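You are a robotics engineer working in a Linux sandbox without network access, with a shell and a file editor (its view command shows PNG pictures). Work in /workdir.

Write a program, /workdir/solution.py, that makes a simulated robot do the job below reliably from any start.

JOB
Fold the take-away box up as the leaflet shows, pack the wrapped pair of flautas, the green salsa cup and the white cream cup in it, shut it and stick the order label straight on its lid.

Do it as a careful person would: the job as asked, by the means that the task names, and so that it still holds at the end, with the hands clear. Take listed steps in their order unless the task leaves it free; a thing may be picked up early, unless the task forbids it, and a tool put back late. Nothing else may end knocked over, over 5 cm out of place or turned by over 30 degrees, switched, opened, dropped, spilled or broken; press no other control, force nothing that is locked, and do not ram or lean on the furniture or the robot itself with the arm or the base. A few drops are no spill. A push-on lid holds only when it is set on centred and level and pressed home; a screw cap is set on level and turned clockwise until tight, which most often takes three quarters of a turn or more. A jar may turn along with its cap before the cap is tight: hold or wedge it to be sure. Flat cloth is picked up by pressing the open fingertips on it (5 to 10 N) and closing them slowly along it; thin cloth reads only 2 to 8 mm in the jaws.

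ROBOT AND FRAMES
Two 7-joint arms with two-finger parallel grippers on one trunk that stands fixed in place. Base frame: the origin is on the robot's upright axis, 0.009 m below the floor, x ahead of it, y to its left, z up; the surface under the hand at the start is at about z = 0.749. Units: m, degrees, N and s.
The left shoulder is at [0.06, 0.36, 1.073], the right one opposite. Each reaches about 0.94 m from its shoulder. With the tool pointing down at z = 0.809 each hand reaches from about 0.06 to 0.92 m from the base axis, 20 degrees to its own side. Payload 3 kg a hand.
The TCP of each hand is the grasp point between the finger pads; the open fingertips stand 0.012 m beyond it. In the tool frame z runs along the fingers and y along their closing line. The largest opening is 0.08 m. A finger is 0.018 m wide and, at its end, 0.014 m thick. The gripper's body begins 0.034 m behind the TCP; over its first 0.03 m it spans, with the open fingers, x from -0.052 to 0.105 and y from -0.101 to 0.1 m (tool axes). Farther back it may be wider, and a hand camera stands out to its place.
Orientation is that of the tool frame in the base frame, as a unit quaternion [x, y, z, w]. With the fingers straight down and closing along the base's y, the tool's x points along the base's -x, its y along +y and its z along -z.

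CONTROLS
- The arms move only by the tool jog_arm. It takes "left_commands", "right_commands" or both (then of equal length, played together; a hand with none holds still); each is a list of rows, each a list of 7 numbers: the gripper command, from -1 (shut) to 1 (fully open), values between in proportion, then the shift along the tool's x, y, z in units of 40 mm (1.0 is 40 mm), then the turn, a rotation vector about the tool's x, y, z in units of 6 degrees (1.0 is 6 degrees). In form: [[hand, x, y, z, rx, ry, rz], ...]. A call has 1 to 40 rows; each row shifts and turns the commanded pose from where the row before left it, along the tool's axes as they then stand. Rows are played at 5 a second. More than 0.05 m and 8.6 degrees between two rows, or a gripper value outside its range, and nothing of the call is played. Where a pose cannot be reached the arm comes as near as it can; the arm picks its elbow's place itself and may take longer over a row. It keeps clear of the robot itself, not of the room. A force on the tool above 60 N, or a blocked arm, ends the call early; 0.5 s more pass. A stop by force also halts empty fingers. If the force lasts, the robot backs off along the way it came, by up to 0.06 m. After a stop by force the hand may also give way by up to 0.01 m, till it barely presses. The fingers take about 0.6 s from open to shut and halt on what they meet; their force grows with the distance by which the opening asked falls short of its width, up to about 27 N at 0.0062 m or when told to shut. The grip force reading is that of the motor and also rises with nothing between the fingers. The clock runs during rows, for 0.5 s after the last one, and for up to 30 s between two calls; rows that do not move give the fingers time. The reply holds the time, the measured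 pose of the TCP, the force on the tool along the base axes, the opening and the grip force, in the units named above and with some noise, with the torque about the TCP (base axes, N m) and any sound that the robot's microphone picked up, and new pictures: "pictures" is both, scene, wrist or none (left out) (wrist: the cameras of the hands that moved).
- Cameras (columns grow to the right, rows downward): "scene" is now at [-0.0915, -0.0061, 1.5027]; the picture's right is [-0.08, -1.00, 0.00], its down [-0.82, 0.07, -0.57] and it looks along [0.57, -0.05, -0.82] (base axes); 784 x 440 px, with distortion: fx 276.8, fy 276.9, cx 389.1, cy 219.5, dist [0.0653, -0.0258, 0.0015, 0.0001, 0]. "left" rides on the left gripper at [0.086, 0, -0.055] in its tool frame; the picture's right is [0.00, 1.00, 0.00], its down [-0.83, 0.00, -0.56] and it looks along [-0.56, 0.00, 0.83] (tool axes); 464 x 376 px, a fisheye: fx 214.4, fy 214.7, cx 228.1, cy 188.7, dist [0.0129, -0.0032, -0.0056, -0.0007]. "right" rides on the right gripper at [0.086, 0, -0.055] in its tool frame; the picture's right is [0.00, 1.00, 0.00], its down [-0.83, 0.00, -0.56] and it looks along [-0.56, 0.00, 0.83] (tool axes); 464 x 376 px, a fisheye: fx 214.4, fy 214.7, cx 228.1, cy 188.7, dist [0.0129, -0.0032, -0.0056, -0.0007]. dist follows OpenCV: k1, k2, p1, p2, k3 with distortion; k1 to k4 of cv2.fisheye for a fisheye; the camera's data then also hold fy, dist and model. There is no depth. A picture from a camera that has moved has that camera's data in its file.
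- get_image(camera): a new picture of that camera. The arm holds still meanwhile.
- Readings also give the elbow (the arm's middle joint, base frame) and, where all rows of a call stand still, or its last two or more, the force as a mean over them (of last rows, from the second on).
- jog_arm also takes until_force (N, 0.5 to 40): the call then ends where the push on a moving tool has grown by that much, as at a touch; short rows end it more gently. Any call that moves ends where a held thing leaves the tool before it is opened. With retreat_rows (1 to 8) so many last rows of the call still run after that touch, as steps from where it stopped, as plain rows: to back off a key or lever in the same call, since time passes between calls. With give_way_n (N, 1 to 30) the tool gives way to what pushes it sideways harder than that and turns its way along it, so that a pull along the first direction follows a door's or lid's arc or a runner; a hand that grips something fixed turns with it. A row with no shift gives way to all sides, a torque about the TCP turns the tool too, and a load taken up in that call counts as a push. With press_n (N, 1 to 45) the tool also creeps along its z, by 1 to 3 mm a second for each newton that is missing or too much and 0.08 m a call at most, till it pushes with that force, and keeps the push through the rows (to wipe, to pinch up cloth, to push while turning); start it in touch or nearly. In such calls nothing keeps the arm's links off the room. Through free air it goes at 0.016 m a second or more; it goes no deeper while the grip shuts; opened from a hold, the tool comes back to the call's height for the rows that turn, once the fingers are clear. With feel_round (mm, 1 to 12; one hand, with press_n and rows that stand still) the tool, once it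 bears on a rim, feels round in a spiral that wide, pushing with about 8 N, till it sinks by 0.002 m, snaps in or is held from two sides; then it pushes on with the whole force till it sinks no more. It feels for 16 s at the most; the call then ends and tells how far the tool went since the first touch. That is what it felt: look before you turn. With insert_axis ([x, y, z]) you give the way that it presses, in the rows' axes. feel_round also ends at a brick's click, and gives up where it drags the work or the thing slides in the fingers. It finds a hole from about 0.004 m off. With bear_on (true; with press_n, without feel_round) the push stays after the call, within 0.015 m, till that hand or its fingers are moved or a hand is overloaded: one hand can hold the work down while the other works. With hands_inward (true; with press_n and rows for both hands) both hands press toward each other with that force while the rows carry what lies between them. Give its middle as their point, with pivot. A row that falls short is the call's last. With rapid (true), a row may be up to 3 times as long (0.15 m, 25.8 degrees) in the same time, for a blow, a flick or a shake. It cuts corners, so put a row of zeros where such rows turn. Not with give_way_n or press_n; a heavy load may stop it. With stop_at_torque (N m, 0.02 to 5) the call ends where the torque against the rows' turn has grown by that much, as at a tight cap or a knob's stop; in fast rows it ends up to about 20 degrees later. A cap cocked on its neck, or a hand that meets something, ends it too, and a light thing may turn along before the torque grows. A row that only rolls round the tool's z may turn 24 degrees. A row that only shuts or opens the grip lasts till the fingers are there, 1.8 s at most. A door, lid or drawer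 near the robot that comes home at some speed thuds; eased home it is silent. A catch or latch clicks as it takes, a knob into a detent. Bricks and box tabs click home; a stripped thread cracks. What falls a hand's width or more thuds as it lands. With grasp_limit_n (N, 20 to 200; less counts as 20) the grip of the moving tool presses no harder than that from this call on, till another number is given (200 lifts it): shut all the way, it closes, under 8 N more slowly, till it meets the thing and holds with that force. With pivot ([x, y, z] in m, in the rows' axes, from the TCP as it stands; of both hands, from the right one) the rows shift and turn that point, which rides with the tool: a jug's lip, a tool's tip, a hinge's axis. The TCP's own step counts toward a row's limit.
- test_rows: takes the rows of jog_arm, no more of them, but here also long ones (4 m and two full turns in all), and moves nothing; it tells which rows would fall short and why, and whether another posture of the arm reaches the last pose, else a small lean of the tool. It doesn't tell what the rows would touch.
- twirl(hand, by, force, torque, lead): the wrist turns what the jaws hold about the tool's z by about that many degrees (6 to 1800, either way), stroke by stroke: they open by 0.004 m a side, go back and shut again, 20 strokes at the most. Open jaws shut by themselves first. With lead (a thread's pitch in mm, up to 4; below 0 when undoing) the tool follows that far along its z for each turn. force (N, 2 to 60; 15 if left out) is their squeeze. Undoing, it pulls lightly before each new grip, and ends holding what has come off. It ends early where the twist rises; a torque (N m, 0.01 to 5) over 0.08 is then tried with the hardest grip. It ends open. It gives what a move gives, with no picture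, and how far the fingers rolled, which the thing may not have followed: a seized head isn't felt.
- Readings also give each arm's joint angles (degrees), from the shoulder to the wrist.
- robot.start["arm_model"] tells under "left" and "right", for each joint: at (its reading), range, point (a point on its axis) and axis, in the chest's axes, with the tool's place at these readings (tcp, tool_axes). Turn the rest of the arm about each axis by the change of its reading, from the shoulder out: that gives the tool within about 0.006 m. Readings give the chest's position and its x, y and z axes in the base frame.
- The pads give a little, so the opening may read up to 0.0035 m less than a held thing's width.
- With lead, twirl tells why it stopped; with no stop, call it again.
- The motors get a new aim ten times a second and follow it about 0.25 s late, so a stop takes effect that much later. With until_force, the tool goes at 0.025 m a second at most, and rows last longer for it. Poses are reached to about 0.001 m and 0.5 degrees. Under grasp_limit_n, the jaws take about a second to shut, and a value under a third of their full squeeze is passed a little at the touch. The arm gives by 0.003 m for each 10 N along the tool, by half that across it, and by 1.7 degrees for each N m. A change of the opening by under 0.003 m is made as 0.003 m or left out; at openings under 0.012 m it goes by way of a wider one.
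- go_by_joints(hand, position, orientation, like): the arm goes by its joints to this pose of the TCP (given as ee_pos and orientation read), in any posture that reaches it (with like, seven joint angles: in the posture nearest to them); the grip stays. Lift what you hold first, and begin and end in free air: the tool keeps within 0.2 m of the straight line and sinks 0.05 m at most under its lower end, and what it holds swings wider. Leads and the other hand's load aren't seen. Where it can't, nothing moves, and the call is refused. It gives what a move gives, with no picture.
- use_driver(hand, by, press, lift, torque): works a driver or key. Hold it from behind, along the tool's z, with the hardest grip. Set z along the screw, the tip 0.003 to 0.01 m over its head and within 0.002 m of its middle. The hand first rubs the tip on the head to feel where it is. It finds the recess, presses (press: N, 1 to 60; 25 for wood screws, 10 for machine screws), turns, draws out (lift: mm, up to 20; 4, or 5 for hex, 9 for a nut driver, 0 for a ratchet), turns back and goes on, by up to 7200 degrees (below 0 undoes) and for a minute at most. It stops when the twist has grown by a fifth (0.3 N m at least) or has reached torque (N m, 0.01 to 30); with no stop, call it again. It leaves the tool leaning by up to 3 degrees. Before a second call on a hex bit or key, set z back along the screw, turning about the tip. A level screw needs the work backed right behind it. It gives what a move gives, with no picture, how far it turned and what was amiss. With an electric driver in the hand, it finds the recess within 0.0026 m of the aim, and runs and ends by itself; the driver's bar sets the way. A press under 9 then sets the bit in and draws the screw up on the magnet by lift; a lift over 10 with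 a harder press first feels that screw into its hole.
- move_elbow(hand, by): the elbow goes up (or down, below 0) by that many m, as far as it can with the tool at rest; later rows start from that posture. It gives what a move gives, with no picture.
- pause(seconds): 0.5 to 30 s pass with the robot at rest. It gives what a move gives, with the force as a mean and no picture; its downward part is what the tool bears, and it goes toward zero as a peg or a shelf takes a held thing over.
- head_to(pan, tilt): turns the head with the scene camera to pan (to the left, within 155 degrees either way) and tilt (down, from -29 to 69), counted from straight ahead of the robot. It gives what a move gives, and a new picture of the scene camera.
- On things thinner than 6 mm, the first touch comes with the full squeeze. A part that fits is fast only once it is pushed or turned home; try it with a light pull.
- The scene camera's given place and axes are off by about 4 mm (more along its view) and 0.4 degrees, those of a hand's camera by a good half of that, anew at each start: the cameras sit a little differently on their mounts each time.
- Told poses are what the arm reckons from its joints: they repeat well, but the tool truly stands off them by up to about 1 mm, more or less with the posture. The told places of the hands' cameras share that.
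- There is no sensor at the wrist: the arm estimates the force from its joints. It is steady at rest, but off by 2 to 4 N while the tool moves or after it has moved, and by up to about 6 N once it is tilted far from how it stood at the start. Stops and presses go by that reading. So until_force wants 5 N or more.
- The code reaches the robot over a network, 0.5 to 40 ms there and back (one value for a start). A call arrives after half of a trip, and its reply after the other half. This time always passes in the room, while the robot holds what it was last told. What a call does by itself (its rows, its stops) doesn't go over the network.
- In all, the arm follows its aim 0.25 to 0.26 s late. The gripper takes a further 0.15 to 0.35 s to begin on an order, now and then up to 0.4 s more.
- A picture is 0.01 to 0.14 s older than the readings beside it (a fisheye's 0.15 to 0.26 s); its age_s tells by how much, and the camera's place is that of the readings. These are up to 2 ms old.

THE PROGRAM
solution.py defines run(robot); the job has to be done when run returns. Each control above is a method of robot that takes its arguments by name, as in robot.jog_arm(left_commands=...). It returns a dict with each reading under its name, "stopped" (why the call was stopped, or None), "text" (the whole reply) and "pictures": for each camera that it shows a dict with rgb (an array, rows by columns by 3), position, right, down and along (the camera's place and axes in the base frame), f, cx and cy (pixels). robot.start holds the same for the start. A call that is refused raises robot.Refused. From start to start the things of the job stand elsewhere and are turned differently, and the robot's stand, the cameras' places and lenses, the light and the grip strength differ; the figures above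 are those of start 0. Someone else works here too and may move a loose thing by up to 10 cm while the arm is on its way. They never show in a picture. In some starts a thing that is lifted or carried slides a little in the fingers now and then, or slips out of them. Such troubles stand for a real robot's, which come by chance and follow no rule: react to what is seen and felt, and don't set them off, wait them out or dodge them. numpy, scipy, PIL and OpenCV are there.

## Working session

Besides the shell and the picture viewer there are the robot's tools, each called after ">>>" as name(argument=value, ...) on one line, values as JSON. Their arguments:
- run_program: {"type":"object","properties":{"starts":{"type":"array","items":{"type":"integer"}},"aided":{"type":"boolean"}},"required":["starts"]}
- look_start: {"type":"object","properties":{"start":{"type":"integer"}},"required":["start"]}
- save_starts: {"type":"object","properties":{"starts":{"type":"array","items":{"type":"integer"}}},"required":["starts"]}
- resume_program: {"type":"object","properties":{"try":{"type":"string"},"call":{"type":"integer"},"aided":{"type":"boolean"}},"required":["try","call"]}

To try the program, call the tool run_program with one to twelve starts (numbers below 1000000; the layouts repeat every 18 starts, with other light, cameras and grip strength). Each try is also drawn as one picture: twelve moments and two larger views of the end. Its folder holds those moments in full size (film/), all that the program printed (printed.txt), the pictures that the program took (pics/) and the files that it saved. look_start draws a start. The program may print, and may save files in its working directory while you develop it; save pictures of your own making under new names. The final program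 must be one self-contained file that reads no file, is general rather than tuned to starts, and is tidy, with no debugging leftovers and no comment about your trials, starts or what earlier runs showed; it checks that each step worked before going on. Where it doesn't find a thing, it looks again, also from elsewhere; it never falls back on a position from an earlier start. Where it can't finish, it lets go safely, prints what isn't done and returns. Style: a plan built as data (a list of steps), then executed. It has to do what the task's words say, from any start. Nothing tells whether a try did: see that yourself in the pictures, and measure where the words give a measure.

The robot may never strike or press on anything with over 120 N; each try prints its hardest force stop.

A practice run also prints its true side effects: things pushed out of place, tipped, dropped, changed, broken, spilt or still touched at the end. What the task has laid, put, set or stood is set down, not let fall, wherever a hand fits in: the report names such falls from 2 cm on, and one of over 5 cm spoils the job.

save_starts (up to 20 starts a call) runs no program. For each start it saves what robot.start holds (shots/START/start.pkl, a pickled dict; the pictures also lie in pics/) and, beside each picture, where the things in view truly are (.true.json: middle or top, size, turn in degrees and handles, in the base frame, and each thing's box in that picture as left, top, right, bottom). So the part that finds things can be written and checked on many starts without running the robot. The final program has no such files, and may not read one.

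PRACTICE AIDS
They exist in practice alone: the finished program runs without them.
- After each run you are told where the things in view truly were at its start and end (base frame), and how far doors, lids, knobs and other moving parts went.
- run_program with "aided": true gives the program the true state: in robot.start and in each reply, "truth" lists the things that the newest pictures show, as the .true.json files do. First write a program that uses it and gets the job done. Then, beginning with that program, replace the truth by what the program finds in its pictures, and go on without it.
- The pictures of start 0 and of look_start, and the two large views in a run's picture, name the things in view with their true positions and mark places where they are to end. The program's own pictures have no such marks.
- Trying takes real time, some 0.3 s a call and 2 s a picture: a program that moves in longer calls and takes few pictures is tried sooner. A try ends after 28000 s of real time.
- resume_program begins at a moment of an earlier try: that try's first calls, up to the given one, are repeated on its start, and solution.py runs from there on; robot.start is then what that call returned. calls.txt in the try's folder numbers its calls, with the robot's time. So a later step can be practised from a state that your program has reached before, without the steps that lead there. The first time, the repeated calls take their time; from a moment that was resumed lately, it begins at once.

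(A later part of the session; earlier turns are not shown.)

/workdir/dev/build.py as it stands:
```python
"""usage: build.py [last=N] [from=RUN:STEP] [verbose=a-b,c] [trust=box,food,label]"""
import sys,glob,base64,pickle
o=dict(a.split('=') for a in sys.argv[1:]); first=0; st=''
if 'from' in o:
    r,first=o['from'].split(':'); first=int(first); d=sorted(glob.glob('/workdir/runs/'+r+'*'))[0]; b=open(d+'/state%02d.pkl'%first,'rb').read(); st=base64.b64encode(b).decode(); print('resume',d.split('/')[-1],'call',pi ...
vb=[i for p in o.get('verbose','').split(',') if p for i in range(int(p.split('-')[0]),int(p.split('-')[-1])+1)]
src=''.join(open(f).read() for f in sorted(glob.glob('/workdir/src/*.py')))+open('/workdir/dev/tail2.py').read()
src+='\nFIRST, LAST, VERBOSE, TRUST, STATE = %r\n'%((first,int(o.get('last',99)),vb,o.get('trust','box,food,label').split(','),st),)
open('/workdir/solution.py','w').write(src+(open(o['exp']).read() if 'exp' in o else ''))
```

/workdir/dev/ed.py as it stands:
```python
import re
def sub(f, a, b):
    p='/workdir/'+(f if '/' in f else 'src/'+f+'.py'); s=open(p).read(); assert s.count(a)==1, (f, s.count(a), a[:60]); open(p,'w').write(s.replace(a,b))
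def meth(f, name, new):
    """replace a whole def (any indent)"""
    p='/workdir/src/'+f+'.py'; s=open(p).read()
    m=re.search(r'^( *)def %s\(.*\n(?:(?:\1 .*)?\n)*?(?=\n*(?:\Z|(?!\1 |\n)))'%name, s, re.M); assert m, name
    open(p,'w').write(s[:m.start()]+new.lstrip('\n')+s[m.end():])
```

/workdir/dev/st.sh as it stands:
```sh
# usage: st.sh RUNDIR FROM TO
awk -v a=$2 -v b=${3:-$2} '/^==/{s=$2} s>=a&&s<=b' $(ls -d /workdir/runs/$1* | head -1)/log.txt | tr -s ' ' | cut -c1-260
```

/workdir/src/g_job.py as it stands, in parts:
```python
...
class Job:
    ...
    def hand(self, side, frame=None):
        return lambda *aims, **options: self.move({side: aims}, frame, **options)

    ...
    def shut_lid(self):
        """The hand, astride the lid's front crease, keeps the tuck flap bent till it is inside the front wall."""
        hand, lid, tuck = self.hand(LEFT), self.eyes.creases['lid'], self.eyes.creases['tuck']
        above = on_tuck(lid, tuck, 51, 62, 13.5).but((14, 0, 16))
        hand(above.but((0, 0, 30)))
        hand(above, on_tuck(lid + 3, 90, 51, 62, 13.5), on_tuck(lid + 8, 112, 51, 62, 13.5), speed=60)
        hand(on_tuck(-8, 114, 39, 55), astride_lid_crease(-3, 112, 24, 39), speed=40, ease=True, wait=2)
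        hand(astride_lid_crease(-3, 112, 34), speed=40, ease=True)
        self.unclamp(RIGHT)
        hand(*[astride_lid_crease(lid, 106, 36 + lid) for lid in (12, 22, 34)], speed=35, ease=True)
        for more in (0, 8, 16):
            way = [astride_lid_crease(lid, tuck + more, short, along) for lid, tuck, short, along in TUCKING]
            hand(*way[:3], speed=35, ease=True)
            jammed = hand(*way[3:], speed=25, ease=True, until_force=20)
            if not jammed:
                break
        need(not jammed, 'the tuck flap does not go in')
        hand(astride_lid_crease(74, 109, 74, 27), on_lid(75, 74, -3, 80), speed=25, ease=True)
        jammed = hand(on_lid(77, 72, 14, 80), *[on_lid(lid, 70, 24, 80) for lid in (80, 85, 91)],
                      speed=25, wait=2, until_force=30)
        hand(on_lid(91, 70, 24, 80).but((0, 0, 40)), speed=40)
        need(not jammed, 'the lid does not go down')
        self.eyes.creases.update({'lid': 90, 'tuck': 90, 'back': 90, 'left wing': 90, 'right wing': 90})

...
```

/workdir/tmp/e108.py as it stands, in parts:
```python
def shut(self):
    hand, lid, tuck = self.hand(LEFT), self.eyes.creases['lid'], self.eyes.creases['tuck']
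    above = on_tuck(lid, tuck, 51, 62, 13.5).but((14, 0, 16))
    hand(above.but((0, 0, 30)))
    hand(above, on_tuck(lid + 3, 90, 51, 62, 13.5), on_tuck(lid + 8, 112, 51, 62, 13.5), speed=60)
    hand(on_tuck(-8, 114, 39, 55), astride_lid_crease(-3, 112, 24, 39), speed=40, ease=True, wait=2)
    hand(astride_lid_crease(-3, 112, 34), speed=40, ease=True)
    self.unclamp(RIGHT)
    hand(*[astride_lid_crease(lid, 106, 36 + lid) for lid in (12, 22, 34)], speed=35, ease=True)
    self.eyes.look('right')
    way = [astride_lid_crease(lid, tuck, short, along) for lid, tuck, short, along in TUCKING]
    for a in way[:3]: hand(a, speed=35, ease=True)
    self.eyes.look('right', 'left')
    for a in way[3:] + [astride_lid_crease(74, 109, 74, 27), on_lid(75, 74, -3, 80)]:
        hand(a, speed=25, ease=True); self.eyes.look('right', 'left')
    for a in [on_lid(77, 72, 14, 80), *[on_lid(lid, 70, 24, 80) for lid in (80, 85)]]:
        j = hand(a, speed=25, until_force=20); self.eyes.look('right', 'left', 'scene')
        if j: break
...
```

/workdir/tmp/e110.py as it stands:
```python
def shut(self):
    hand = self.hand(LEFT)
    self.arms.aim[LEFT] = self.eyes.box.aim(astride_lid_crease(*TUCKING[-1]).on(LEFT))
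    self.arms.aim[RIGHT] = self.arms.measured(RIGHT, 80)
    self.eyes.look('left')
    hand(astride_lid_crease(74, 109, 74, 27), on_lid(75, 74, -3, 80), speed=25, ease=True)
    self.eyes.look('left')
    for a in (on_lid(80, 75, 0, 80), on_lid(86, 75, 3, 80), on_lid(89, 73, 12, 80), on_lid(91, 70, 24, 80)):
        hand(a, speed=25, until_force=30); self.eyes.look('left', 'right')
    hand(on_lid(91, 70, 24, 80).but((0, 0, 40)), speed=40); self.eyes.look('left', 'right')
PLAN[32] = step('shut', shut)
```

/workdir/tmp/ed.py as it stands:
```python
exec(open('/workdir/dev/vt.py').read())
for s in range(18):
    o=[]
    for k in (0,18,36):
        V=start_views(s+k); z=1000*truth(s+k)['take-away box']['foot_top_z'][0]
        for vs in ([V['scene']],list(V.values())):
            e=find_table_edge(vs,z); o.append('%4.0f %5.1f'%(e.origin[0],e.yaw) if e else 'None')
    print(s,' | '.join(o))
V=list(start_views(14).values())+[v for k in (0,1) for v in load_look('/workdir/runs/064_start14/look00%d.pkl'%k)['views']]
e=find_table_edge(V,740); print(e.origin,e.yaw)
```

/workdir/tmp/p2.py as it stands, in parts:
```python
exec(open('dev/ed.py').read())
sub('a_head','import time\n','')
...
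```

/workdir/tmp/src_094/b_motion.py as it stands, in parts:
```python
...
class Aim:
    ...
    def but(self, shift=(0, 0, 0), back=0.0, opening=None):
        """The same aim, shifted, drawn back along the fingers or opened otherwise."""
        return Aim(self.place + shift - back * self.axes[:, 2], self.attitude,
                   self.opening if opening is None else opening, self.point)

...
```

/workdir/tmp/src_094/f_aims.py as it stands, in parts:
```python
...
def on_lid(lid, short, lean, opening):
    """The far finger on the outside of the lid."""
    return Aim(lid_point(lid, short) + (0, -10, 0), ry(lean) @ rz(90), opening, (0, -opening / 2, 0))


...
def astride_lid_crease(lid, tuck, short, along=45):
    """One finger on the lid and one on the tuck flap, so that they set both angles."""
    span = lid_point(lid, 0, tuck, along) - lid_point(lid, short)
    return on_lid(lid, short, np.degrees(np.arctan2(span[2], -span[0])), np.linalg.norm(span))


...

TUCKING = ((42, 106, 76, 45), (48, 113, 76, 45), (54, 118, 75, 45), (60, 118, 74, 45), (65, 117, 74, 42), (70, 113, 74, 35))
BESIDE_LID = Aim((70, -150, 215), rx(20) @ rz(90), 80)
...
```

>>> resume_program(try="095_start61", call=347, aided=true)

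```text
start 61: the program ran to its end; ended at 550 s after 25 calls; force stops 0; side effects: none; picture: runs/110_start61/film.png
truly, at the start (base frame, m): take-away box middle [0.571, -0.103, 0.742], turned -148.0 degrees; wrapped pair of flautas middle [0.519, 0.273, 0.761], turned 2.0 degrees; take-away box inside top [0.573, -0.106, 0.743], turned -148.0 degrees; green salsa cup middle [0.48, 0.174, 0.761], turned 2.0 degrees; white cream cup middle [0.565, 0.177, 0.761], turned 2.0 degrees; order label middle [0.439, -0.562, 0.815], turned -115.0 degrees; pink prep board middle [0.521, 0.217, 0.744], turned 2.0 degrees; take-away box right lid wing middle [0.574, -0.318, 0.742], turned to 0.0 degrees (shut 90.0, open 0.0); take-away box right back ear middle [0.515, -0.245, 0.742], turned to 0.0 degrees (shut 90.0, open 0.0); take-away box lid middle [0.668, -0.26, 0.742], turned to 0.0 degrees (shut 90.0, open 0.0); take-away box back wall middle [0.62, -0.182, 0.742], turned to -0.0 degrees (shut 90.0, open 0.0); take-away box right outer wall middle [0.46, -0.171, 0.742], turned to 0.0 degrees (shut 90.0, open 0.0); take-away box right wall top middle [0.431, -0.189, 0.742], turned to 0.0 degrees (shut 90.0, open 0.0); take-away box right inner wall middle [0.401, -0.207, 0.742], turned to 0.0 degrees (shut 90.0, open 0.0); take-away box tuck flap middle [0.714, -0.335, 0.742], turned to -0.0 degrees (shut 90.0, open 0.0); take-away box left front ear middle [0.627, 0.04, 0.742], turned to -0.0 degrees (shut 90.0, open 0.0)
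truly, at the end (base frame, m): take-away box middle [0.466, -0.018, 0.742], turned -91.0 degrees; green salsa cup middle [0.439, -0.076, 0.756], turned 32.0 degrees; white cream cup middle [0.44, 0.017, 0.756], turned 32.0 degrees; order label middle [0.439, -0.562, 0.815], turned -115.0 degrees; take-away box lid middle [0.471, -0.018, 0.829], turned to 64.6 degrees (shut 90.0, open 0.0); take-away box tuck flap middle [0.412, -0.018, 0.826], turned to 103.9 degrees (shut 90.0, open 0.0); take-away box left lid wing middle [0.462, 0.069, 0.808], turned to 88.4 degrees (shut 90.0, open 0.0); take-away box left wall top middle [0.467, 0.077, 0.805], turned to 89.8 degrees (shut 90.0, open 0.0); take-away box front wall middle [0.404, -0.017, 0.773], turned to 89.5 degrees (shut 90.0, open 0.0); take-away box right lid wing middle [0.46, -0.106, 0.808], turned to 88.4 degrees (shut 90.0, open 0.0); take-away box back wall middle [0.527, -0.019, 0.773], turned to 91.2 degrees (shut 90.0, open 0.0); take-away box right wall top middle [0.465, -0.113, 0.805], turned to 89.6 degrees (shut 90.0, open 0.0); take-away box left inner wall middle [0.467, 0.073, 0.774], turned to 89.6 degrees (shut 90.0, open 0.0); take-away box left outer wall middle [0.467, 0.08, 0.773], turned to 89.6 degrees (shut 90.0, open 0.0); take-away box right outer wall middle [0.465, -0.117, 0.773], turned to 89.6 degrees (shut 90.0, open 0.0); pink prep board middle [0.521, 0.217, 0.744], turned 2.0 degrees
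truly, parts that move: take-away box right lid wing turns from 90 (shut) to 0 (open) degrees: 0 at the start, 0 to 88.7 on the way, 88.4 at the end; take-away box right back ear turns from 90 (shut) to 0 (open) degrees: 0 at the start, 0 to 0 on the way, 0 at the end; take-away box lid turns from 90 (shut) to 0 (open) degrees: 0 at the start, -26.7 to 77.6 on the way, 64.6 at the end; take-away box back wall turns from 90 (shut) to 0 (open) degrees: -0 at the start, -0 to 91.2 on the way, 91.2 at the end; take-away box right outer wall turns from 90 (shut) to 0 (open) degrees: 0 at the start, 0 to 89.6 on the way, 89.6 at the end; take-away box right wall top turns from 90 (shut) to 0 (open) degrees: 0 at the start, 0 to 89.7 on the way, 89.6 at the end; take-away box right inner wall turns from 90 (shut) to 0 (open) degrees: 0 at the start, 0 to 91.4 on the way, 91.2 at the end; take-away box tuck flap turns from 90 (shut) to 0 (open) degrees: -0 at the start, -0 to 129 on the way, 103.9 at the end
```

```bash
cd /workdir && sh dev/st.sh 110 32
```

```text
== 32 shut @336
 look 0 left box[-3 1 2] y-0 t0 BW=91 L=64 LLW=88 TF=118 flaut[30 4 16] y-0 t0 salsa[-29 -57 16] y-57 t0 cream[-28 35 16] y-57 t0
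 t539 L[18 10 77] d[1 0 2] w79.9 F[1 1 6] 
 look 1 left box[-4 1 2] y-0 t0 BW=91 L=68 TF=104 flaut[29 5 16] y-0 t0 salsa[-30 -57 16] y-57 t0 cream[-30 36 16] y-57 t0
 t541 L[18 10 73] d[1 0 4] w79.9 F[-3 3 10] 
 look 2 left right box[-4 1 2] y-0 t0 BW=91 L=73 TF=102 flaut[29 5 16] y-0 t0 salsa[-30 -57 16] y-57 t0 cream[-30 36 16] y-57 t0
 t543 L[18 10 69] d[1 0 6] w79.9 F[-3 4 12] 
 look 3 left right box[-4 1 2] y-0 t0 BW=90 L=78 TF=99 flaut[29 5 16] y-0 t0 salsa[-30 -57 16] y-57 t0 cream[-30 36 16] y-57 t0
 t545 L[16 10 66] d[4 0 11] w79.9 F[-2 6 20] 
 look 4 left right box[-4 1 2] y-0 t0 BW=90 L=73 TF=101 flaut[29 4 16] y-0 t0 salsa[-30 -57 16] y-57 t0 cream[-30 36 16] y-57 t0
 t547 L[12 10 65] d[9 -0 18] w79.9 F[0 8 32] 
 look 5 left right box[-4 1 2] y-0 t0 BW=90 L=64 LLW=88 RLW=88 TF=103 flaut[29 4 16] y-0 t0 salsa[-30 -57 16] y-57 t0 cream[-30 36 16] y-57 t0
 t549 L[12 10 105] w79.6 
 look 6 left right box[-10 2 2] y-0 t0 BW=91 L=65 LLW=88 RLW=88 TF=104 flaut[23 5 16] y-0 t0 salsa[-36 -56 16] y-57 t0 cream[-36 37 16] y-57 t0
END box[-10 2 2] y-0 t0 BW=91 L=65 LLW=88 RLW=88 TF=104 flaut[23 5 16] y-0 t0 salsa[-36 -56 16] y-57 t0 cream[-36 37 16] y-57 t0
```

```bash
cd /workdir
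cat > tmp/p3.py <<'E'
exec(open('dev/ed.py').read())
sub('f_aims',"TUCKING = ((42, 106, 76, 45), (48, 113, 76, 45), (54, 118, 75, 45), (60, 118, 74, 45), (65, 117, 74, 42), (70, 113, 74, 35))",
 "TUCKING = ((42, 106, 45), (48, 113, 45), (54, 118, 45), (60, 118, 45), (65, 117, 41), (70, 113, 33))")
sub('g_job',"hand(*[astride_lid_crease(lid, 106, 36 + lid) for lid in (12, 22, 34)], speed=35, ease=True)",
 "hand(*[astride_lid_crease(lid, 106, short) for lid, short in ((12, 48), (22, 57), (34, 64))], speed=35, ease=True)")
sub('g_job',"astride_lid_crease(lid, tuck + more, short, along) for lid, tuck, short, along in TUCKING","astride_lid_crease(lid, tuck + more, 66, along) for lid, tuck, along in TUCKING")
sub('g_job',"""        hand(astride_lid_crease(74, 109, 74, 27), on_lid(75, 74, -3, 80), speed=25, ease=True)
        jammed = hand(on_lid(77, 72, 14, 80), *[on_lid(lid, 70, 24, 80) for lid in (80, 85, 91)],
                      speed=25, wait=2, until_force=30)
        hand(on_lid(91, 70, 24, 80).but((0, 0, 40)), speed=40)
""","""        hand(astride_lid_crease(74, 109, 66, 26), on_lid(76, 66, -3, 80), speed=25, ease=True)
        jammed = hand(*[on_lid(lid, 65, lean, 80) for lid, lean in ((81, 4), (85, 14), (91, 24))],
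                      speed=25, wait=2, until_force=30)
        hand(on_lid(91, 65, 24, 80).but((0, 0, 40)), speed=40)
""")
E
python tmp/p3.py; python dev/build.py from=095_start61:32 last=33 verbose=32 trust=; sed -n '/^class Arms/,$p' src/b_motion.py
```

```text
resume 095_start61 call 336
class Arms:
    """Plays lists of aims as rows, and keeps the commanded poses and the last readings."""

    def __init__(self, robot):
        self.robot = robot
        self.reading = robot.start
        self.clicks = 0
        self.aim = {side: self.measured(side, min(self.width(side), 80.0)) for side in NAME}

    def measured(self, side, opening=None):
        axes = Rotation.from_quat(self.reading[NAME[side] + '_orientation']).as_matrix()
        place = 1000 * np.array(self.reading[NAME[side] + '_ee_pos']) + TIP * axes[:, 2]
        return Aim(place, axes @ DOWN, self.aim[side].opening if opening is None else opening)

    def width(self, side):
        return 1000 * self.reading[NAME[side] + '_gripper_width']

    def squeeze(self, side):
        return self.reading[NAME[side] + '_grasp_force']

    def force(self, side):
        return np.array(self.reading.get(NAME[side] + '_mean force', self.reading[NAME[side] + '_force']))

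    def take(self, reply):
        """Keeps a reply's readings and tells why its call was stopped, if it was."""
        self.reading = reply
        self.clicks += sum(line.count('click') for line in reply['text'].splitlines() if line.startswith('heard'))
        return reply['stopped']

    def rest(self, seconds):
        self.take(self.robot.pause(seconds=seconds))

    def steps(self, paths, speed, ease=False):
        """One aim a row for each hand, so that the hands pass their aims in step."""
        paths = {side: [self.aim[side]] + path for side, path in paths.items()}
        steps = {side: [] for side in paths}
        for i in range(max(map(len, paths.values())) - 1):
            legs = {side: (path[min(i, len(path) - 1)], path[min(i + 1, len(path) - 1)]) for side, path in paths.items()}
            count = max(row_count(side, *leg, speed, ease) for side, leg in legs.items())
            for side, leg in legs.items():
                steps[side] += between(side, *leg, count, ease)
        if ease:  # the fingers lag behind the arm, so they get their orders a row early
            steps = {side: [a.but(opening=b.opening) for a, b in zip(aims, aims[1:] + aims[-1:])]
                     for side, aims in steps.items()}
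        return steps

    def arrive(self, side, aims):
        """Notes the commanded pose. Rows are relative, so it is taken from the readings where it may have strayed."""
        aim, now = aims[-1], self.measured(side, aims[-1].opening)
        way, miss = (np.linalg.norm(now.place - other.at((0, 0, 0))) for other in (self.aim[side], aim))
        fell_short = re.search(NAME[side] + ' hand out of reach', self.reading['text'])
        free = np.linalg.norm(self.force(side)) < 6
        strayed = miss > 1.2 or np.linalg.norm(turn_between(aim.axes, now.axes)) > 0.8
        self.aim[side] = now if strayed and (free and way > 80 or fell_short and (free or miss > 8)) else aim

    def move(self, paths, frame=BASE, speed=240.0, wait=0, ease=False, **options):
        """Leads the hands through their lists of aims. Tells whether a touch ended it."""
        steps = self.steps({side: [frame.aim(aim) for aim in path] for side, path in paths.items()}, speed, ease)
        steps = {side: aims + aims[-1:] * wait for side, aims in steps.items()}
        if all(aims[0].opening for aims in steps.values()):
            options['grasp_limit_n'] = NO_LIMIT
        while any(steps.values()):
            commands = {NAME[side] + '_commands': [row(a, b) for a, b in zip([self.aim[side]] + aims, aims[:40])]
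                        for side, aims in steps.items()}
            stop = self.take(self.robot.jog_arm(**commands, **options))
            if not stop:
                for side, aims in steps.items():
                    self.arrive(side, aims[:40])
                steps = {side: aims[40:] for side, aims in steps.items()}
                continue
            asked, self.aim = self.aim, {side: self.measured(side, min(self.width(side), 80.0)) for side in NAME}
            for side in NAME:
                self.aim[side].opening = steps.get(side, [asked[side]])[-1].opening
            if 'until_force' in options and 'as much as was asked' in stop:
                return True
            if 'left the tool' not in stop:
                raise Trouble(stop)
            # Card that slides between open fingers is reported as lost; the grips are checked by their width.
            done = int(re.search(r'row (\d+)', stop).group(1)) if 'row ' in stop else 40
            rest = {side: steps[side][done:] or steps[side][-1:] if side in steps else [asked[side]] for side in NAME}
            steps = self.steps(rest, max(speed, 60.0))
        return False

    def settle_arm(self, side, aim, like):
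        """Takes the hand to an aim by the arm's joints, into a posture like the given one."""
        stop = self.take(self.robot.go_by_joints(
            hand=NAME[side], position=(aim.at((0, 0, -TIP)) / 1000).tolist(),
            orientation=Rotation.from_matrix(aim.axes).as_quat().tolist(), like=like))
        self.aim[side] = self.measured(side)
        if stop:
            raise Trouble(stop)

    def untwist(self, side):
        """Swings a free arm's elbow back into the upright plane; left alone it wanders into a joint's limit."""
        for _ in range(2):
            shoulder, lift, twist, *rest = map(float, self.reading[NAME[side] + '_joint angles'])
            if abs(twist) > 20:
                with suppress(self.robot.Refused):
                    self.settle_arm(side, self.aim[side], [shoulder + twist, lift, 0.0, *rest])
```

>>> resume_program(try="095_start61", call=336, aided=true)

```text
start 61: the program ran to its end; ended at 546 s after 32 calls; force stops 0; side effects: none; picture: runs/111_start61/film.png
truly, at the start (base frame, m): take-away box middle [0.571, -0.103, 0.742], turned -148.0 degrees; wrapped pair of flautas middle [0.519, 0.273, 0.761], turned 2.0 degrees; take-away box inside top [0.573, -0.106, 0.743], turned -148.0 degrees; green salsa cup middle [0.48, 0.174, 0.761], turned 2.0 degrees; white cream cup middle [0.565, 0.177, 0.761], turned 2.0 degrees; order label middle [0.439, -0.562, 0.815], turned -115.0 degrees; pink prep board middle [0.521, 0.217, 0.744], turned 2.0 degrees; take-away box right lid wing middle [0.574, -0.318, 0.742], turned to 0.0 degrees (shut 90.0, open 0.0); take-away box right back ear middle [0.515, -0.245, 0.742], turned to 0.0 degrees (shut 90.0, open 0.0); take-away box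 lid middle [0.668, -0.26, 0.742], turned to 0.0 degrees (shut 90.0, open 0.0); take-away box back wall middle [0.62, -0.182, 0.742], turned to -0.0 degrees (shut 90.0, open 0.0); take-away box right outer wall middle [0.46, -0.171, 0.742], turned to 0.0 degrees (shut 90.0, open 0.0); take-away box right wall top middle [0.431, -0.189, 0.742], turned to 0.0 degrees (shut 90.0, open 0.0); take-away box right inner wall middle [0.401, -0.207, 0.742], turned to 0.0 degrees (shut 90.0, open 0.0); take-away box tuck flap middle [0.714, -0.335, 0.742], turned to -0.0 degrees (shut 90.0, open 0.0); take-away box left front ear middle [0.627, 0.04, 0.742], turned to -0.0 degrees (shut 90.0, open 0.0)
truly, at the end (base frame, m): order label middle [0.439, -0.562, 0.815], turned -115.0 degrees; take-away box right wall top middle [0.47, -0.114, 0.805], turned to 88.9 degrees (shut 90.0, open 0.0); take-away box lid middle [0.471, -0.019, 0.802], turned to 91.1 degrees (shut 90.0, open 0.0); take-away box left wall top middle [0.471, 0.076, 0.805], turned to 89.9 degrees (shut 90.0, open 0.0); take-away box back wall middle [0.531, -0.02, 0.773], turned to 91.1 degrees (shut 90.0, open 0.0); take-away box right outer wall middle [0.47, -0.118, 0.773], turned to 89.6 degrees (shut 90.0, open 0.0); take-away box right lid wing middle [0.47, -0.107, 0.779], turned to 89.1 degrees (shut 90.0, open 0.0); take-away box right inner wall middle [0.47, -0.111, 0.774], turned to 90.4 degrees (shut 90.0, open 0.0); take-away box left inner wall middle [0.471, 0.072, 0.774], turned to 89.5 degrees (shut 90.0, open 0.0); take-away box left outer wall middle [0.471, 0.079, 0.773], turned to 89.6 degrees (shut 90.0, open 0.0); take-away box tuck flap middle [0.412, -0.019, 0.772], turned to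 88.5 degrees (shut 90.0, open 0.0); take-away box front wall middle [0.409, -0.019, 0.773], turned to 89.3 degrees (shut 90.0, open 0.0); pink prep board middle [0.521, 0.217, 0.744], turned 2.0 degrees; label feeder middle [0.462, -0.573, 0.778], turned -115.0 degrees; striped tortilla cloth middle [0.804, 0.313, 0.758], its own corners [[0.905, 0.265, 0.744], [0.863, 0.35, 0.747], [0.753, 0.291, 0.748], [0.841, 0.305, 0.763]], 19% lying open
truly, parts that move: take-away box right lid wing turns from 90 (shut) to 0 (open) degrees: 0 at the start, 0 to 89.1 on the way, 89.1 at the end; take-away box right back ear turns from 90 (shut) to 0 (open) degrees: 0 at the start, 0 to 0 on the way, 0 at the end; take-away box lid turns from 90 (shut) to 0 (open) degrees: 0 at the start, -26.7 to 91.1 on the way, 91.1 at the end; take-away box back wall turns from 90 (shut) to 0 (open) degrees: -0 at the start, -0 to 91.2 on the way, 91.1 at the end; take-away box right outer wall turns from 90 (shut) to 0 (open) degrees: 0 at the start, 0 to 89.6 on the way, 89.6 at the end; take-away box right wall top turns from 90 (shut) to 0 (open) degrees: 0 at the start, 0 to 89 on the way, 88.9 at the end; take-away box right inner wall turns from 90 (shut) to 0 (open) degrees: 0 at the start, 0 to 91.4 on the way, 90.4 at the end; take-away box tuck flap turns from 90 (shut) to 0 (open) degrees: -0 at the start, -0 to 121 on the way, 88.5 at the end
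```

```bash
cd /workdir && sh dev/st.sh 111 32 33 | sed 's/ flaut.*//'
```

```text
== 32 shut the lid @336
 t517 L[90 10 258] w61.7 :: box[-1 0 2] y1 t0 BW=91 L=-27 LLW=82 TF=70
 t519 L[43 10 175] d[1 -0 2] w61.7 :: box[-1 1 2] y1 t0 BW=91 L=-20 LLW=82 RLW=82 TF=115
 t522 L[68 10 160] w39.4 :: box[-1 1 2] y1 t0 BW=91 L=-4 LLW=82 TF=113
 t523 L[68 10 150] w47.7 :: box[-1 1 2] y1 t0 BW=91 LLW=82 TF=113
 t525 R[-39 -95 32] w26.5 :: box[-1 1 2] y1 t0 BW=91 LLW=82 RWT=88 TF=113
 t526 R[-42 -95 92] w26.5 :: box[-1 1 2] y1 t0 BW=91 LLW=82 RLW=82 RWT=88 TF=113
 t527 R[-20 -205 170] w79.6 :: box[-1 1 2] y1 t0 BW=91 LLW=82 RLW=82 RWT=88 TF=113
 by joints right [4 -8 10 154 46 37 -24] None
 t532 L[32 10 111] d[0 0 2] w69.5 :: box[-2 1 2] y1 t0 BW=91 L=30 LLW=84 RLW=85 TF=108
 t534 L[19 10 97] w62.1 g3 :: box[-1 1 2] y1 t0 BW=91 L=52 LLW=88 RLW=88 TF=121
 t535 L[12 10 84] d[0 -0 3] w62.3 g3 :: box[-1 0 2] y-0 t0 BW=91 L=65 TF=117
 t537 L[10 10 79] w79.9 :: box[-4 1 2] y1 t0 BW=91 L=73 TF=102
 t539 L[7 10 65] d[1 -0 4] w79.4 F[0 4 9] :: box[-5 1 2] y1 t0 BW=91 L=91
 t540 L[7 10 105] w79.7 :: box[-5 1 2] y1 t0 BW=91 L=91
== 33 check the lid @363
 t543 L[70 40 200] w79.7 
 by joints left [28 16 8 116 -3 48 -144] None
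 look 0 left right box[-5 1 2] y1 t0 BW=91 L=91
 box [471 -20 -1] moved 5 err [-0.3 -0.8 -0.8] L 91/91
END box[0 1 2] y1 t0 BW=91 L=91
```

```bash
cd /workdir && cat dev/dryall.sh; python dev/build.py trust= && sh dev/dryall.sh 0 7 11 12 2>&1 | cut -c1-200 | tail -30; python dev/build.py trust=
```

```text
# per layout: worst warning of each kind per step
mkdir -p /workdir/tmp/d; cd /workdir
for n in ${@:-$(seq 0 17)}; do echo $n; done | xargs -P2 -I{} sh -c 'mkdir -p tmp/d/{}; WD=/workdir/tmp/d/{} python dev/fake.py {} > tmp/d/{}.txt 2>&1'
python - $@ <<'P'
import re,sys
for n in sys.argv[1:] or range(18):
    w={};s=0;x=''
    for l in open(f'/workdir/tmp/d/{n}.txt'):
        if l.startswith('=='): s=int(l.split()[1]); what=l
        if 'TROUBLE' in l or 'Error' in l: x+=l
        for k,v,p in re.findall(r'(\w+):(-?\d+)\(([^)]*)\)',l):
            if k=='food' and 'pack' in what or k=='feeder' and 'take the label' in what and p[1]=='f': continue
            if (s,k) not in w or int(v)<w[s,k][0]: w[s,k]=(int(v),p)
    print(n,'|',' '.join('%d:%s%d(%s)'%(*k,*v) for k,v in w.items()),x)
P
0 | 2:platform3(lfB) 5:joint1(r4) 5:IK-10() 7:feeder12(rw7) 27:joint4(l4) 29:joint4(r4) 
7 |  
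11 |  
12 | 7:feeder11(rw7) 
```

>>> run_program(starts=[54,55,57,63,65,26,30,31,32,33,34,35], aided=true)

```text
start 54: the program ran to its end; ended at 635 s after 428 calls; force stops 0; side effects: none; picture: runs/112_start54/film.png
truly, at the start (base frame, m): take-away box middle [0.387, -0.082, 0.75], turned -80.0 degrees; wrapped pair of flautas middle [0.486, 0.282, 0.77], turned -81.0 degrees; take-away box inside top [0.391, -0.081, 0.752], turned -80.0 degrees; green salsa cup middle [0.379, 0.308, 0.769], turned -81.0 degrees; white cream cup middle [0.393, 0.223, 0.769], turned -81.0 degrees; order label middle [0.407, -0.47, 0.824], turned -85.0 degrees; pink prep board middle [0.428, 0.272, 0.753], turned -81.0 degrees; striped tortilla cloth middle [0.624, 0.428, 0.767], its own corners [[0.728, 0.387, 0.753], [0.68, 0.469, 0.755], [0.574, 0.402, 0.756], [0.661, 0.422, 0.771]], 19% lying open; take-away box right back ear middle [0.498, -0.187, 0.75], turned to 0.0 degrees (shut 90.0, open 0.0); take-away box right lid wing middle [0.588, -0.159, 0.75], turned to 0.0 degrees (shut 90.0, open 0.0); take-away box left lid wing middle [0.551, 0.059, 0.75], turned to 0.0 degrees (shut 90.0, open 0.0); take-away box left back ear middle [0.456, 0.054, 0.75], turned to 0.0 degrees (shut 90.0, open 0.0); take-away box left inner wall middle [0.353, 0.115, 0.75], turned to 0.0 degrees (shut 90.0, open 0.0); take-away box right outer wall middle [0.409, -0.21, 0.75], turned to 0.0 degrees (shut 90.0, open 0.0); take-away box right wall top middle [0.415, -0.244, 0.75], turned to 0.0 degrees (shut 90.0, open 0.0); take-away box back wall middle [0.478, -0.066, 0.75], turned to -0.0 degrees (shut 90.0, open 0.0)
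truly, at the end (base frame, m): order label middle [0.411, -0.015, 0.813], turned -90.0 degrees; take-away box right wall top middle [0.41, -0.075, 0.813], turned to 89.3 degrees (shut 90.0, open 0.0); take-away box lid middle [0.41, 0.021, 0.811], turned to 91.5 degrees (shut 90.0, open 0.0); take-away box left wall top middle [0.41, 0.116, 0.813], turned to 90.2 degrees (shut 90.0, open 0.0); take-away box back wall middle [0.471, 0.021, 0.782], turned to 90.7 degrees (shut 90.0, open 0.0); take-away box right outer wall middle [0.41, -0.078, 0.782], turned to 89.6 degrees (shut 90.0, open 0.0); take-away box right lid wing middle [0.41, -0.067, 0.787], turned to 89.1 degrees (shut 90.0, open 0.0); take-away box right inner wall middle [0.41, -0.071, 0.782], turned to 90.1 degrees (shut 90.0, open 0.0); take-away box left inner wall middle [0.41, 0.112, 0.782], turned to 89.1 degrees (shut 90.0, open 0.0); take-away box left outer wall middle [0.41, 0.119, 0.782], turned to 89.6 degrees (shut 90.0, open 0.0); take-away box tuck flap middle [0.351, 0.021, 0.78], turned to 88.1 degrees (shut 90.0, open 0.0); take-away box front wall middle [0.348, 0.021, 0.781], turned to 89.4 degrees (shut 90.0, open 0.0); pink prep board middle [0.428, 0.273, 0.753], turned -81.0 degrees; label feeder middle [0.434, -0.468, 0.786], turned -85.0 degrees; box leaflet middle [0.822, -0.069, 0.881], turned -96.0 degrees; striped tortilla cloth middle [0.624, 0.428, 0.767], its own corners [[0.728, 0.387, 0.753], [0.68, 0.469, 0.755], [0.574, 0.402, 0.756], [0.661, 0.422, 0.771]], 19% lying open
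truly, parts that move: take-away box right back ear turns from 90 (shut) to 0 (open) degrees: 0 at the start, 0 to 129.9 on the way, 89.5 at the end; take-away box right lid wing turns from 90 (shut) to 0 (open) degrees: 0 at the start, -0.1 to 147.2 on the way, 89.1 at the end; take-away box left lid wing turns from 90 (shut) to 0 (open) degrees: 0 at the start, -3.5 to 146.5 on the way, 89.1 at the end; take-away box left back ear turns from 90 (shut) to 0 (open) degrees: 0 at the start, 0 to 134.6 on the way, 89.5 at the end; take-away box left inner wall turns from 90 (shut) to 0 (open) degrees: 0 at the start, 0 to 108.8 on the way, 89.1 at the end; take-away box right outer wall turns from 90 (shut) to 0 (open) degrees: 0 at the start, -0.1 to 91 on the way, 89.6 at the end; take-away box right wall top turns from 90 (shut) to 0 (open) degrees: 0 at the start, 0 to 99.4 on the way, 89.3 at the end; take-away box back wall turns from 90 (shut) to 0 (open) degrees: -0 at the start, -0 to 134.3 on the way, 90.7 at the end

start 55: the program ran to its end; ended at 645 s after 430 calls; force stops 0; side effects: none; picture: runs/112_start55/film.png
truly, at the start (base frame, m): take-away box middle [0.5, -0.257, 0.743], turned -62.0 degrees; wrapped pair of flautas middle [0.571, 0.17, 0.762], turned -91.0 degrees; take-away box inside top [0.504, -0.255, 0.744], turned -62.0 degrees; green salsa cup middle [0.477, 0.214, 0.762], turned -91.0 degrees; white cream cup middle [0.475, 0.13, 0.762], turned -91.0 degrees; order label middle [0.431, -0.565, 0.817], turned -98.0 degrees; take-away box front wall middle [0.418, -0.3, 0.743], turned to 0.0 degrees (shut 90.0, open 0.0); take-away box right front ear middle [0.476, -0.408, 0.743], turned to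 -0.0 degrees (shut 90.0, open 0.0); take-away box left front ear middle [0.362, -0.191, 0.743], turned to -0.0 degrees (shut 90.0, open 0.0); take-away box right outer wall middle [0.561, -0.372, 0.743], turned to 0.0 degrees (shut 90.0, open 0.0); take-away box left outer wall middle [0.44, -0.141, 0.743], turned to 0.0 degrees (shut 90.0, open 0.0); take-away box back wall middle [0.583, -0.213, 0.743], turned to -0.0 degrees (shut 90.0, open 0.0); take-away box right wall top middle [0.577, -0.403, 0.743], turned to 0.0 degrees (shut 90.0, open 0.0); take-away box left wall top middle [0.424, -0.111, 0.743], turned to 0.0 degrees (shut 90.0, open 0.0); take-away box left lid wing middle [0.613, -0.073, 0.743], turned to 0.0 degrees (shut 90.0, open 0.0); take-away box right back ear middle [0.638, -0.322, 0.743], turned to 0.0 degrees (shut 90.0, open 0.0)
truly, at the end (base frame, m): order label middle [0.448, -0.088, 0.805], turned -91.0 degrees; take-away box right wall top middle [0.445, -0.15, 0.806], turned to 87.6 degrees (shut 90.0, open 0.0); take-away box lid middle [0.448, -0.054, 0.804], turned to 91.5 degrees (shut 90.0, open 0.0); take-away box left wall top middle [0.448, 0.041, 0.806], turned to 87.2 degrees (shut 90.0, open 0.0); take-away box back wall middle [0.508, -0.055, 0.775], turned to 90.7 degrees (shut 90.0, open 0.0); take-away box right outer wall middle [0.445, -0.153, 0.775], turned to 89.6 degrees (shut 90.0, open 0.0); take-away box right lid wing middle [0.446, -0.142, 0.78], turned to 89.1 degrees (shut 90.0, open 0.0); take-away box right inner wall middle [0.445, -0.146, 0.775], turned to 91.7 degrees (shut 90.0, open 0.0); take-away box left inner wall middle [0.448, 0.037, 0.775], turned to 92.2 degrees (shut 90.0, open 0.0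); take-away box left outer wall middle [0.449, 0.044, 0.775], turned to 89.6 degrees (shut 90.0, open 0.0); take-away box tuck flap middle [0.388, -0.053, 0.773], turned to 88.1 degrees (shut 90.0, open 0.0); take-away box front wall middle [0.385, -0.053, 0.774], turned to 89.4 degrees (shut 90.0, open 0.0); pink prep board middle [0.516, 0.171, 0.745], turned -91.0 degrees; label feeder middle [0.457, -0.569, 0.779], turned -98.0 degrees
truly, parts that move: take-away box front wall turns from 90 (shut) to 0 (open) degrees: 0 at the start, -13.6 to 89.7 on the way, 89.4 at the end; take-away box right front ear turns from 90 (shut) to 0 (open) degrees: -0 at the start, -0 to 138.8 on the way, 89.5 at the end; take-away box left front ear turns from 90 (shut) to 0 (open) degrees: -0 at the start, -0 to 139.5 on the way, 89.5 at the end; take-away box right outer wall turns from 90 (shut) to 0 (open) degrees: 0 at the start, -0.1 to 90.5 on the way, 89.6 at the end; take-away box left outer wall turns from 90 (shut) to 0 (open) degrees: 0 at the start, -0.4 to 90.4 on the way, 89.6 at the end; take-away box back wall turns from 90 (shut) to 0 (open) degrees: -0 at the start, -0 to 134.9 on the way, 90.7 at the end; take-away box right wall top turns from 90 (shut) to 0 (open) degrees: 0 at the start, 0 to 99.2 on the way, 87.6 at the end; take-away box left wall top turns from 90 (shut) to 0 (open) degrees: 0 at the start, 0 to 99.1 on the way, 87.2 at the end

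start 57: the program ran to its end; ended at 656 s after 431 calls; force stops 0; side effects: none; picture: runs/112_start57/film.png
truly, at the start (base frame, m): take-away box middle [0.405, -0.004, 0.738], turned -112.0 degrees; wrapped pair of flautas middle [0.313, 0.335, 0.758], turned 85.0 degrees; take-away box inside top [0.408, -0.006, 0.74], turned -112.0 degrees; green salsa cup middle [0.408, 0.286, 0.757], turned 85.0 degrees; white cream cup middle [0.415, 0.367, 0.757], turned 85.0 degrees; order label middle [0.51, -0.446, 0.812], turned -47.0 degrees; take-away box right lid wing middle [0.535, -0.176, 0.738], turned to 0.0 degrees (shut 90.0, open 0.0); take-away box lid middle [0.576, -0.073, 0.738], turned to -0.0 degrees (shut 90.0, open 0.0); take-away box tuck flap middle [0.657, -0.106, 0.738], turned to -0.0 degrees (shut 90.0, open 0.0); take-away box right back ear middle [0.444, -0.152, 0.738], turned to 0.0 degrees (shut 90.0, open 0.0); take-away box back wall middle [0.491, -0.039, 0.738], turned to -0.0 degrees (shut 90.0, open 0.0); take-away box left lid wing middle [0.618, 0.029, 0.738], turned to 0.0 degrees (shut 90.0, open 0.0); striped tortilla cloth middle [0.578, 0.501, 0.755], its own corners [[0.688, 0.477, 0.741], [0.628, 0.551, 0.743], [0.534, 0.468, 0.744], [0.616, 0.501, 0.759]], 19% lying open; pink prep board middle [0.37, 0.33, 0.741], turned 85.0 degrees; take-away box right outer wall middle [0.356, -0.125, 0.738], turned to 0.0 degrees (shut 90.0, open 0.0); label feeder middle [0.529, -0.428, 0.774], turned -47.0 degrees
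truly, at the end (base frame, m): order label middle [0.446, -0.02, 0.801], turned -91.0 degrees; take-away box right wall top middle [0.445, -0.082, 0.801], turned to 90.9 degrees (shut 90.0, open 0.0); take-away box lid middle [0.445, 0.014, 0.799], turned to 91.5 degrees (shut 90.0, open 0.0); take-away box left wall top middle [0.443, 0.109, 0.801], turned to 91.6 degrees (shut 90.0, open 0.0); take-away box back wall middle [0.505, 0.014, 0.77], turned to 90.7 degrees (shut 90.0, open 0.0); take-away box right outer wall middle [0.445, -0.085, 0.77], turned to 89.6 degrees (shut 90.0, open 0.0); take-away box right lid wing middle [0.445, -0.074, 0.775], turned to 89.0 degrees (shut 90.0, open 0.0); take-away box right inner wall middle [0.445, -0.078, 0.77], turned to 88.4 degrees (shut 90.0, open 0.0); take-away box left inner wall middle [0.443, 0.105, 0.77], turned to 87.8 degrees (shut 90.0, open 0.0); take-away box left outer wall middle [0.443, 0.112, 0.77], turned to 89.6 degrees (shut 90.0, open 0.0); take-away box tuck flap middle [0.385, 0.013, 0.768], turned to 88.1 degrees (shut 90.0, open 0.0); take-away box front wall middle [0.382, 0.013, 0.769], turned to 89.4 degrees (shut 90.0, open 0.0); label feeder middle [0.53, -0.428, 0.774], turned -47.0 degrees; box leaflet middle [0.871, 0.044, 0.869], turned -70.0 degrees; pink prep board middle [0.37, 0.329, 0.741], turned 85.0 degrees
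truly, parts that move: take-away box right lid wing turns from 90 (shut) to 0 (open) degrees: 0 at the start, -0.4 to 144.5 on the way, 89 at the end; take-away box lid turns from 90 (shut) to 0 (open) degrees: -0 at the start, -99.2 to 91.5 on the way, 91.5 at the end; take-away box tuck flap turns from 90 (shut) to 0 (open) degrees: -0 at the start, -0 to 124.3 on the way, 88.1 at the end; take-away box right back ear turns from 90 (shut) to 0 (open) degrees: 0 at the start, 0 to 130.2 on the way, 89.5 at the end; take-away box back wall turns from 90 (shut) to 0 (open) degrees: -0 at the start, -0 to 134.2 on the way, 90.7 at the end; take-away box left lid wing turns from 90 (shut) to 0 (open) degrees: 0 at the start, -4.3 to 145.4 on the way, 89 at the end; take-away box right outer wall turns from 90 (shut) to 0 (open) degrees: 0 at the start, -0.1 to 91.2 on the way, 89.6 at the end; take-away box left inner wall turns from 90 (shut) to 0 (open) degrees: 0 at the start, -0.8 to 111.1 on the way, 87.8 at the end

start 63: the program ran to its end; ended at 681 s after 449 calls; force stops 0; side effects: none; picture: runs/112_start63/film.png
truly, at the start (base frame, m): take-away box middle [0.531, 0.013, 0.749], turned -56.0 degrees; wrapped pair of flautas middle [0.447, 0.337, 0.768], turned 107.0 degrees; take-away box inside top [0.534, 0.015, 0.75], turned -56.0 degrees; green salsa cup middle [0.552, 0.327, 0.767], turned 107.0 degrees; white cream cup middle [0.53, 0.402, 0.767], turned 107.0 degrees; order label middle [0.5, -0.428, 0.822], turned -59.0 degrees; take-away box right inner wall middle [0.641, -0.153, 0.749], turned to 0.0 degrees (shut 90.0, open 0.0); take-away box right wall top middle [0.622, -0.124, 0.749], turned to 0.0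 degrees (shut 90.0, open 0.0); take-away box right outer wall middle [0.603, -0.095, 0.749], turned to 0.0 degrees (shut 90.0, open 0.0); take-away box right front ear middle [0.522, -0.139, 0.749], turned to -0.0 degrees (shut 90.0, open 0.0); pink prep board middle [0.501, 0.353, 0.751], turned 107.0 degrees; take-away box left lid wing middle [0.624, 0.208, 0.749], turned to 0.0 degrees (shut 90.0, open 0.0); take-away box right back ear middle [0.675, -0.038, 0.749], turned to 0.0 degrees (shut 90.0, open 0.0); box leaflet middle [0.896, -0.093, 0.88], turned -101.0 degrees; take-away box left back ear middle [0.54, 0.166, 0.749], turned to 0.0 degrees (shut 90.0, open 0.0); label feeder middle [0.523, -0.415, 0.785], turned -59.0 degrees
truly, at the end (base frame, m): order label middle [0.448, 0.009, 0.811], turned -91.0 degrees; take-away box right wall top middle [0.447, -0.051, 0.812], turned to 88.0 degrees (shut 90.0, open 0.0); take-away box lid middle [0.447, 0.044, 0.809], turned to 91.5 degrees (shut 90.0, open 0.0); take-away box left wall top middle [0.446, 0.139, 0.812], turned to 89.9 degrees (shut 90.0, open 0.0); take-away box back wall middle [0.508, 0.044, 0.78], turned to 90.7 degrees (shut 90.0, open 0.0); take-away box right outer wall middle [0.447, -0.054, 0.781], turned to 89.6 degrees (shut 90.0, open 0.0); take-away box right lid wing middle [0.448, -0.043, 0.786], turned to 89.1 degrees (shut 90.0, open 0.0); take-away box right inner wall middle [0.447, -0.047, 0.781], turned to 91.3 degrees (shut 90.0, open 0.0); take-away box left inner wall middle [0.446, 0.136, 0.781], turned to 89.4 degrees (shut 90.0, open 0.0); take-away box left outer wall middle [0.446, 0.143, 0.781], turned to 89.6 degrees (shut 90.0, open 0.0); take-away box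 tuck flap middle [0.388, 0.044, 0.779], turned to 88.1 degrees (shut 90.0, open 0.0); take-away box front wall middle [0.385, 0.044, 0.78], turned to 89.4 degrees (shut 90.0, open 0.0); label feeder middle [0.523, -0.415, 0.785], turned -59.0 degrees; pink prep board middle [0.502, 0.353, 0.751], turned 107.0 degrees; box leaflet middle [0.896, -0.093, 0.88], turned -101.0 degrees
truly, parts that move: take-away box right inner wall turns from 90 (shut) to 0 (open) degrees: 0 at the start, 0 to 111.1 on the way, 91.3 at the end; take-away box right wall top turns from 90 (shut) to 0 (open) degrees: 0 at the start, 0 to 99 on the way, 88 at the end; take-away box right outer wall turns from 90 (shut) to 0 (open) degrees: 0 at the start, -0.2 to 90.6 on the way, 89.6 at the end; take-away box right front ear turns from 90 (shut) to 0 (open) degrees: -0 at the start, -0 to 138.3 on the way, 89.5 at the end; take-away box left lid wing turns from 90 (shut) to 0 (open) degrees: 0 at the start, -3.9 to 145 on the way, 89.1 at the end; take-away box right back ear turns from 90 (shut) to 0 (open) degrees: 0 at the start, 0 to 129.7 on the way, 89.5 at the end; take-away box left back ear turns from 90 (shut) to 0 (open) degrees: 0 at the start, 0 to 136.4 on the way, 89.5 at the end; take-away box left inner wall turns from 90 (shut) to 0 (open) degrees: 0 at the start, -0.1 to 111.8 on the way, 89.4 at the end

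start 65: the program ran to its end; ended at 655 s after 435 calls; force stops 0; side effects: none; picture: runs/112_start65/film.png
truly, at the start (base frame, m): take-away box middle [0.479, 0.01, 0.746], turned -138.0 degrees; wrapped pair of flautas middle [0.495, 0.356, 0.766], turned -100.0 degrees; take-away box inside top [0.482, 0.007, 0.748], turned -138.0 degrees; green salsa cup middle [0.403, 0.411, 0.766], turned -100.0 degrees; white cream cup middle [0.39, 0.335, 0.766], turned -100.0 degrees; order label middle [0.518, -0.478, 0.82], turned -58.0 degrees; take-away box lid middle [0.603, -0.127, 0.746], turned to 0.0 degrees (shut 90.0, open 0.0); take-away box tuck flap middle [0.661, -0.193, 0.746], turned to -0.0 degrees (shut 90.0, open 0.0); take-away box back wall middle [0.542, -0.059, 0.746], turned to -0.0 degrees (shut 90.0, open 0.0); pink prep board middle [0.438, 0.366, 0.749], turned -100.0 degrees; take-away box left lid wing middle [0.685, -0.054, 0.746], turned to 0.0 degrees (shut 90.0, open 0.0); take-away box right lid wing middle [0.521, -0.202, 0.746], turned to 0.0 degrees (shut 90.0, open 0.0); take-away box left back ear middle [0.632, 0.023, 0.746], turned to 0.0 degrees (shut 90.0, open 0.0); take-away box right back ear middle [0.45, -0.14, 0.746], turned to 0.0 degrees (shut 90.0, open 0.0); take-away box left front ear middle [0.509, 0.16, 0.746], turned to -0.0 degrees (shut 90.0, open 0.0); take-away box left inner wall middle [0.628, 0.143, 0.746], turned to 0.0 degrees (shut 90.0, open 0.0)
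truly, at the end (base frame, m): order label middle [0.445, -0.056, 0.809], turned -90.0 degrees; take-away box right wall top middle [0.445, -0.115, 0.809], turned to 90.9 degrees (shut 90.0, open 0.0); take-away box lid middle [0.445, -0.019, 0.807], turned to 91.5 degrees (shut 90.0, open 0.0); take-away box left wall top middle [0.443, 0.076, 0.809], turned to 90.3 degrees (shut 90.0, open 0.0); take-away box back wall middle [0.505, -0.019, 0.778], turned to 90.7 degrees (shut 90.0, open 0.0); take-away box right outer wall middle [0.445, -0.118, 0.778], turned to 89.6 degrees (shut 90.0, open 0.0); take-away box right lid wing middle [0.446, -0.107, 0.783], turned to 89.1 degrees (shut 90.0, open 0.0); take-away box right inner wall middle [0.445, -0.111, 0.778], turned to 88.4 degrees (shut 90.0, open 0.0); take-away box left inner wall middle [0.443, 0.072, 0.778], turned to 89.0 degrees (shut 90.0, open 0.0); take-away box left outer wall middle [0.443, 0.079, 0.778], turned to 89.6 degrees (shut 90.0, open 0.0); take-away box tuck flap middle [0.385, -0.02, 0.776], turned to 88.1 degrees (shut 90.0, open 0.0); take-away box front wall middle [0.382, -0.02, 0.777], turned to 89.4 degrees (shut 90.0, open 0.0); label feeder middle [0.54, -0.464, 0.782], turned -58.0 degrees; pink prep board middle [0.44, 0.368, 0.749], turned -100.0 degrees
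truly, parts that move: take-away box lid turns from 90 (shut) to 0 (open) degrees: 0 at the start, -99.9 to 91.5 on the way, 91.5 at the end; take-away box tuck flap turns from 90 (shut) to 0 (open) degrees: -0 at the start, -0 to 124.6 on the way, 88.1 at the end; take-away box back wall turns from 90 (shut) to 0 (open) degrees: -0 at the start, -0 to 133.6 on the way, 90.7 at the end; take-away box left lid wing turns from 90 (shut) to 0 (open) degrees: 0 at the start, -4 to 147.3 on the way, 89.1 at the end; take-away box right lid wing turns from 90 (shut) to 0 (open) degrees: 0 at the start, -1.7 to 145 on the way, 89.1 at the end; take-away box left back ear turns from 90 (shut) to 0 (open) degrees: 0 at the start, 0 to 134.7 on the way, 89.5 at the end; take-away box right back ear turns from 90 (shut) to 0 (open) degrees: 0 at the start, 0 to 131.5 on the way, 89.5 at the end; take-away box left front ear turns from 90 (shut) to 0 (open) degrees: -0 at the start, -0 to 141.4 on the way, 89.5 at the end

start 26: the program ran to its end; ended at 448 s after 300 calls; force stops 0; side effects: order flautas broken; picture: runs/112_start26/film.png
truly, at the start (base frame, m): take-away box middle [0.448, -0.156, 0.75], turned -39.0 degrees; wrapped pair of flautas middle [0.579, 0.287, 0.77], turned -91.0 degrees; take-away box inside top [0.45, -0.153, 0.752], turned -39.0 degrees; green salsa cup middle [0.479, 0.327, 0.769], turned -91.0 degrees; white cream cup middle [0.479, 0.25, 0.769], turned -91.0 degrees; order label middle [0.404, -0.467, 0.824], turned -87.0 degrees; take-away box right back ear middle [0.601, -0.161, 0.75], turned to 0.0 degrees (shut 90.0, open 0.0); take-away box right wall top middle [0.577, -0.259, 0.75], turned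 to 0.0 degrees (shut 90.0, open 0.0); take-away box right outer wall middle [0.55, -0.238, 0.75], turned to 0.0 degrees (shut 90.0, open 0.0); take-away box right inner wall middle [0.604, -0.281, 0.75], turned to 0.0 degrees (shut 90.0, open 0.0); take-away box right lid wing middle [0.65, -0.08, 0.75], turned to 0.0 degrees (shut 90.0, open 0.0); take-away box right front ear middle [0.486, -0.304, 0.75], turned to -0.0 degrees (shut 90.0, open 0.0); take-away box back wall middle [0.506, -0.084, 0.75], turned to -0.0 degrees (shut 90.0, open 0.0); take-away box lid middle [0.563, -0.012, 0.75], turned to 0.0 degrees (shut 90.0, open 0.0); take-away box front wall middle [0.39, -0.229, 0.75], turned to 0.0 degrees (shut 90.0, open 0.0); box leaflet middle [0.877, -0.166, 0.882], turned -100.0 degrees
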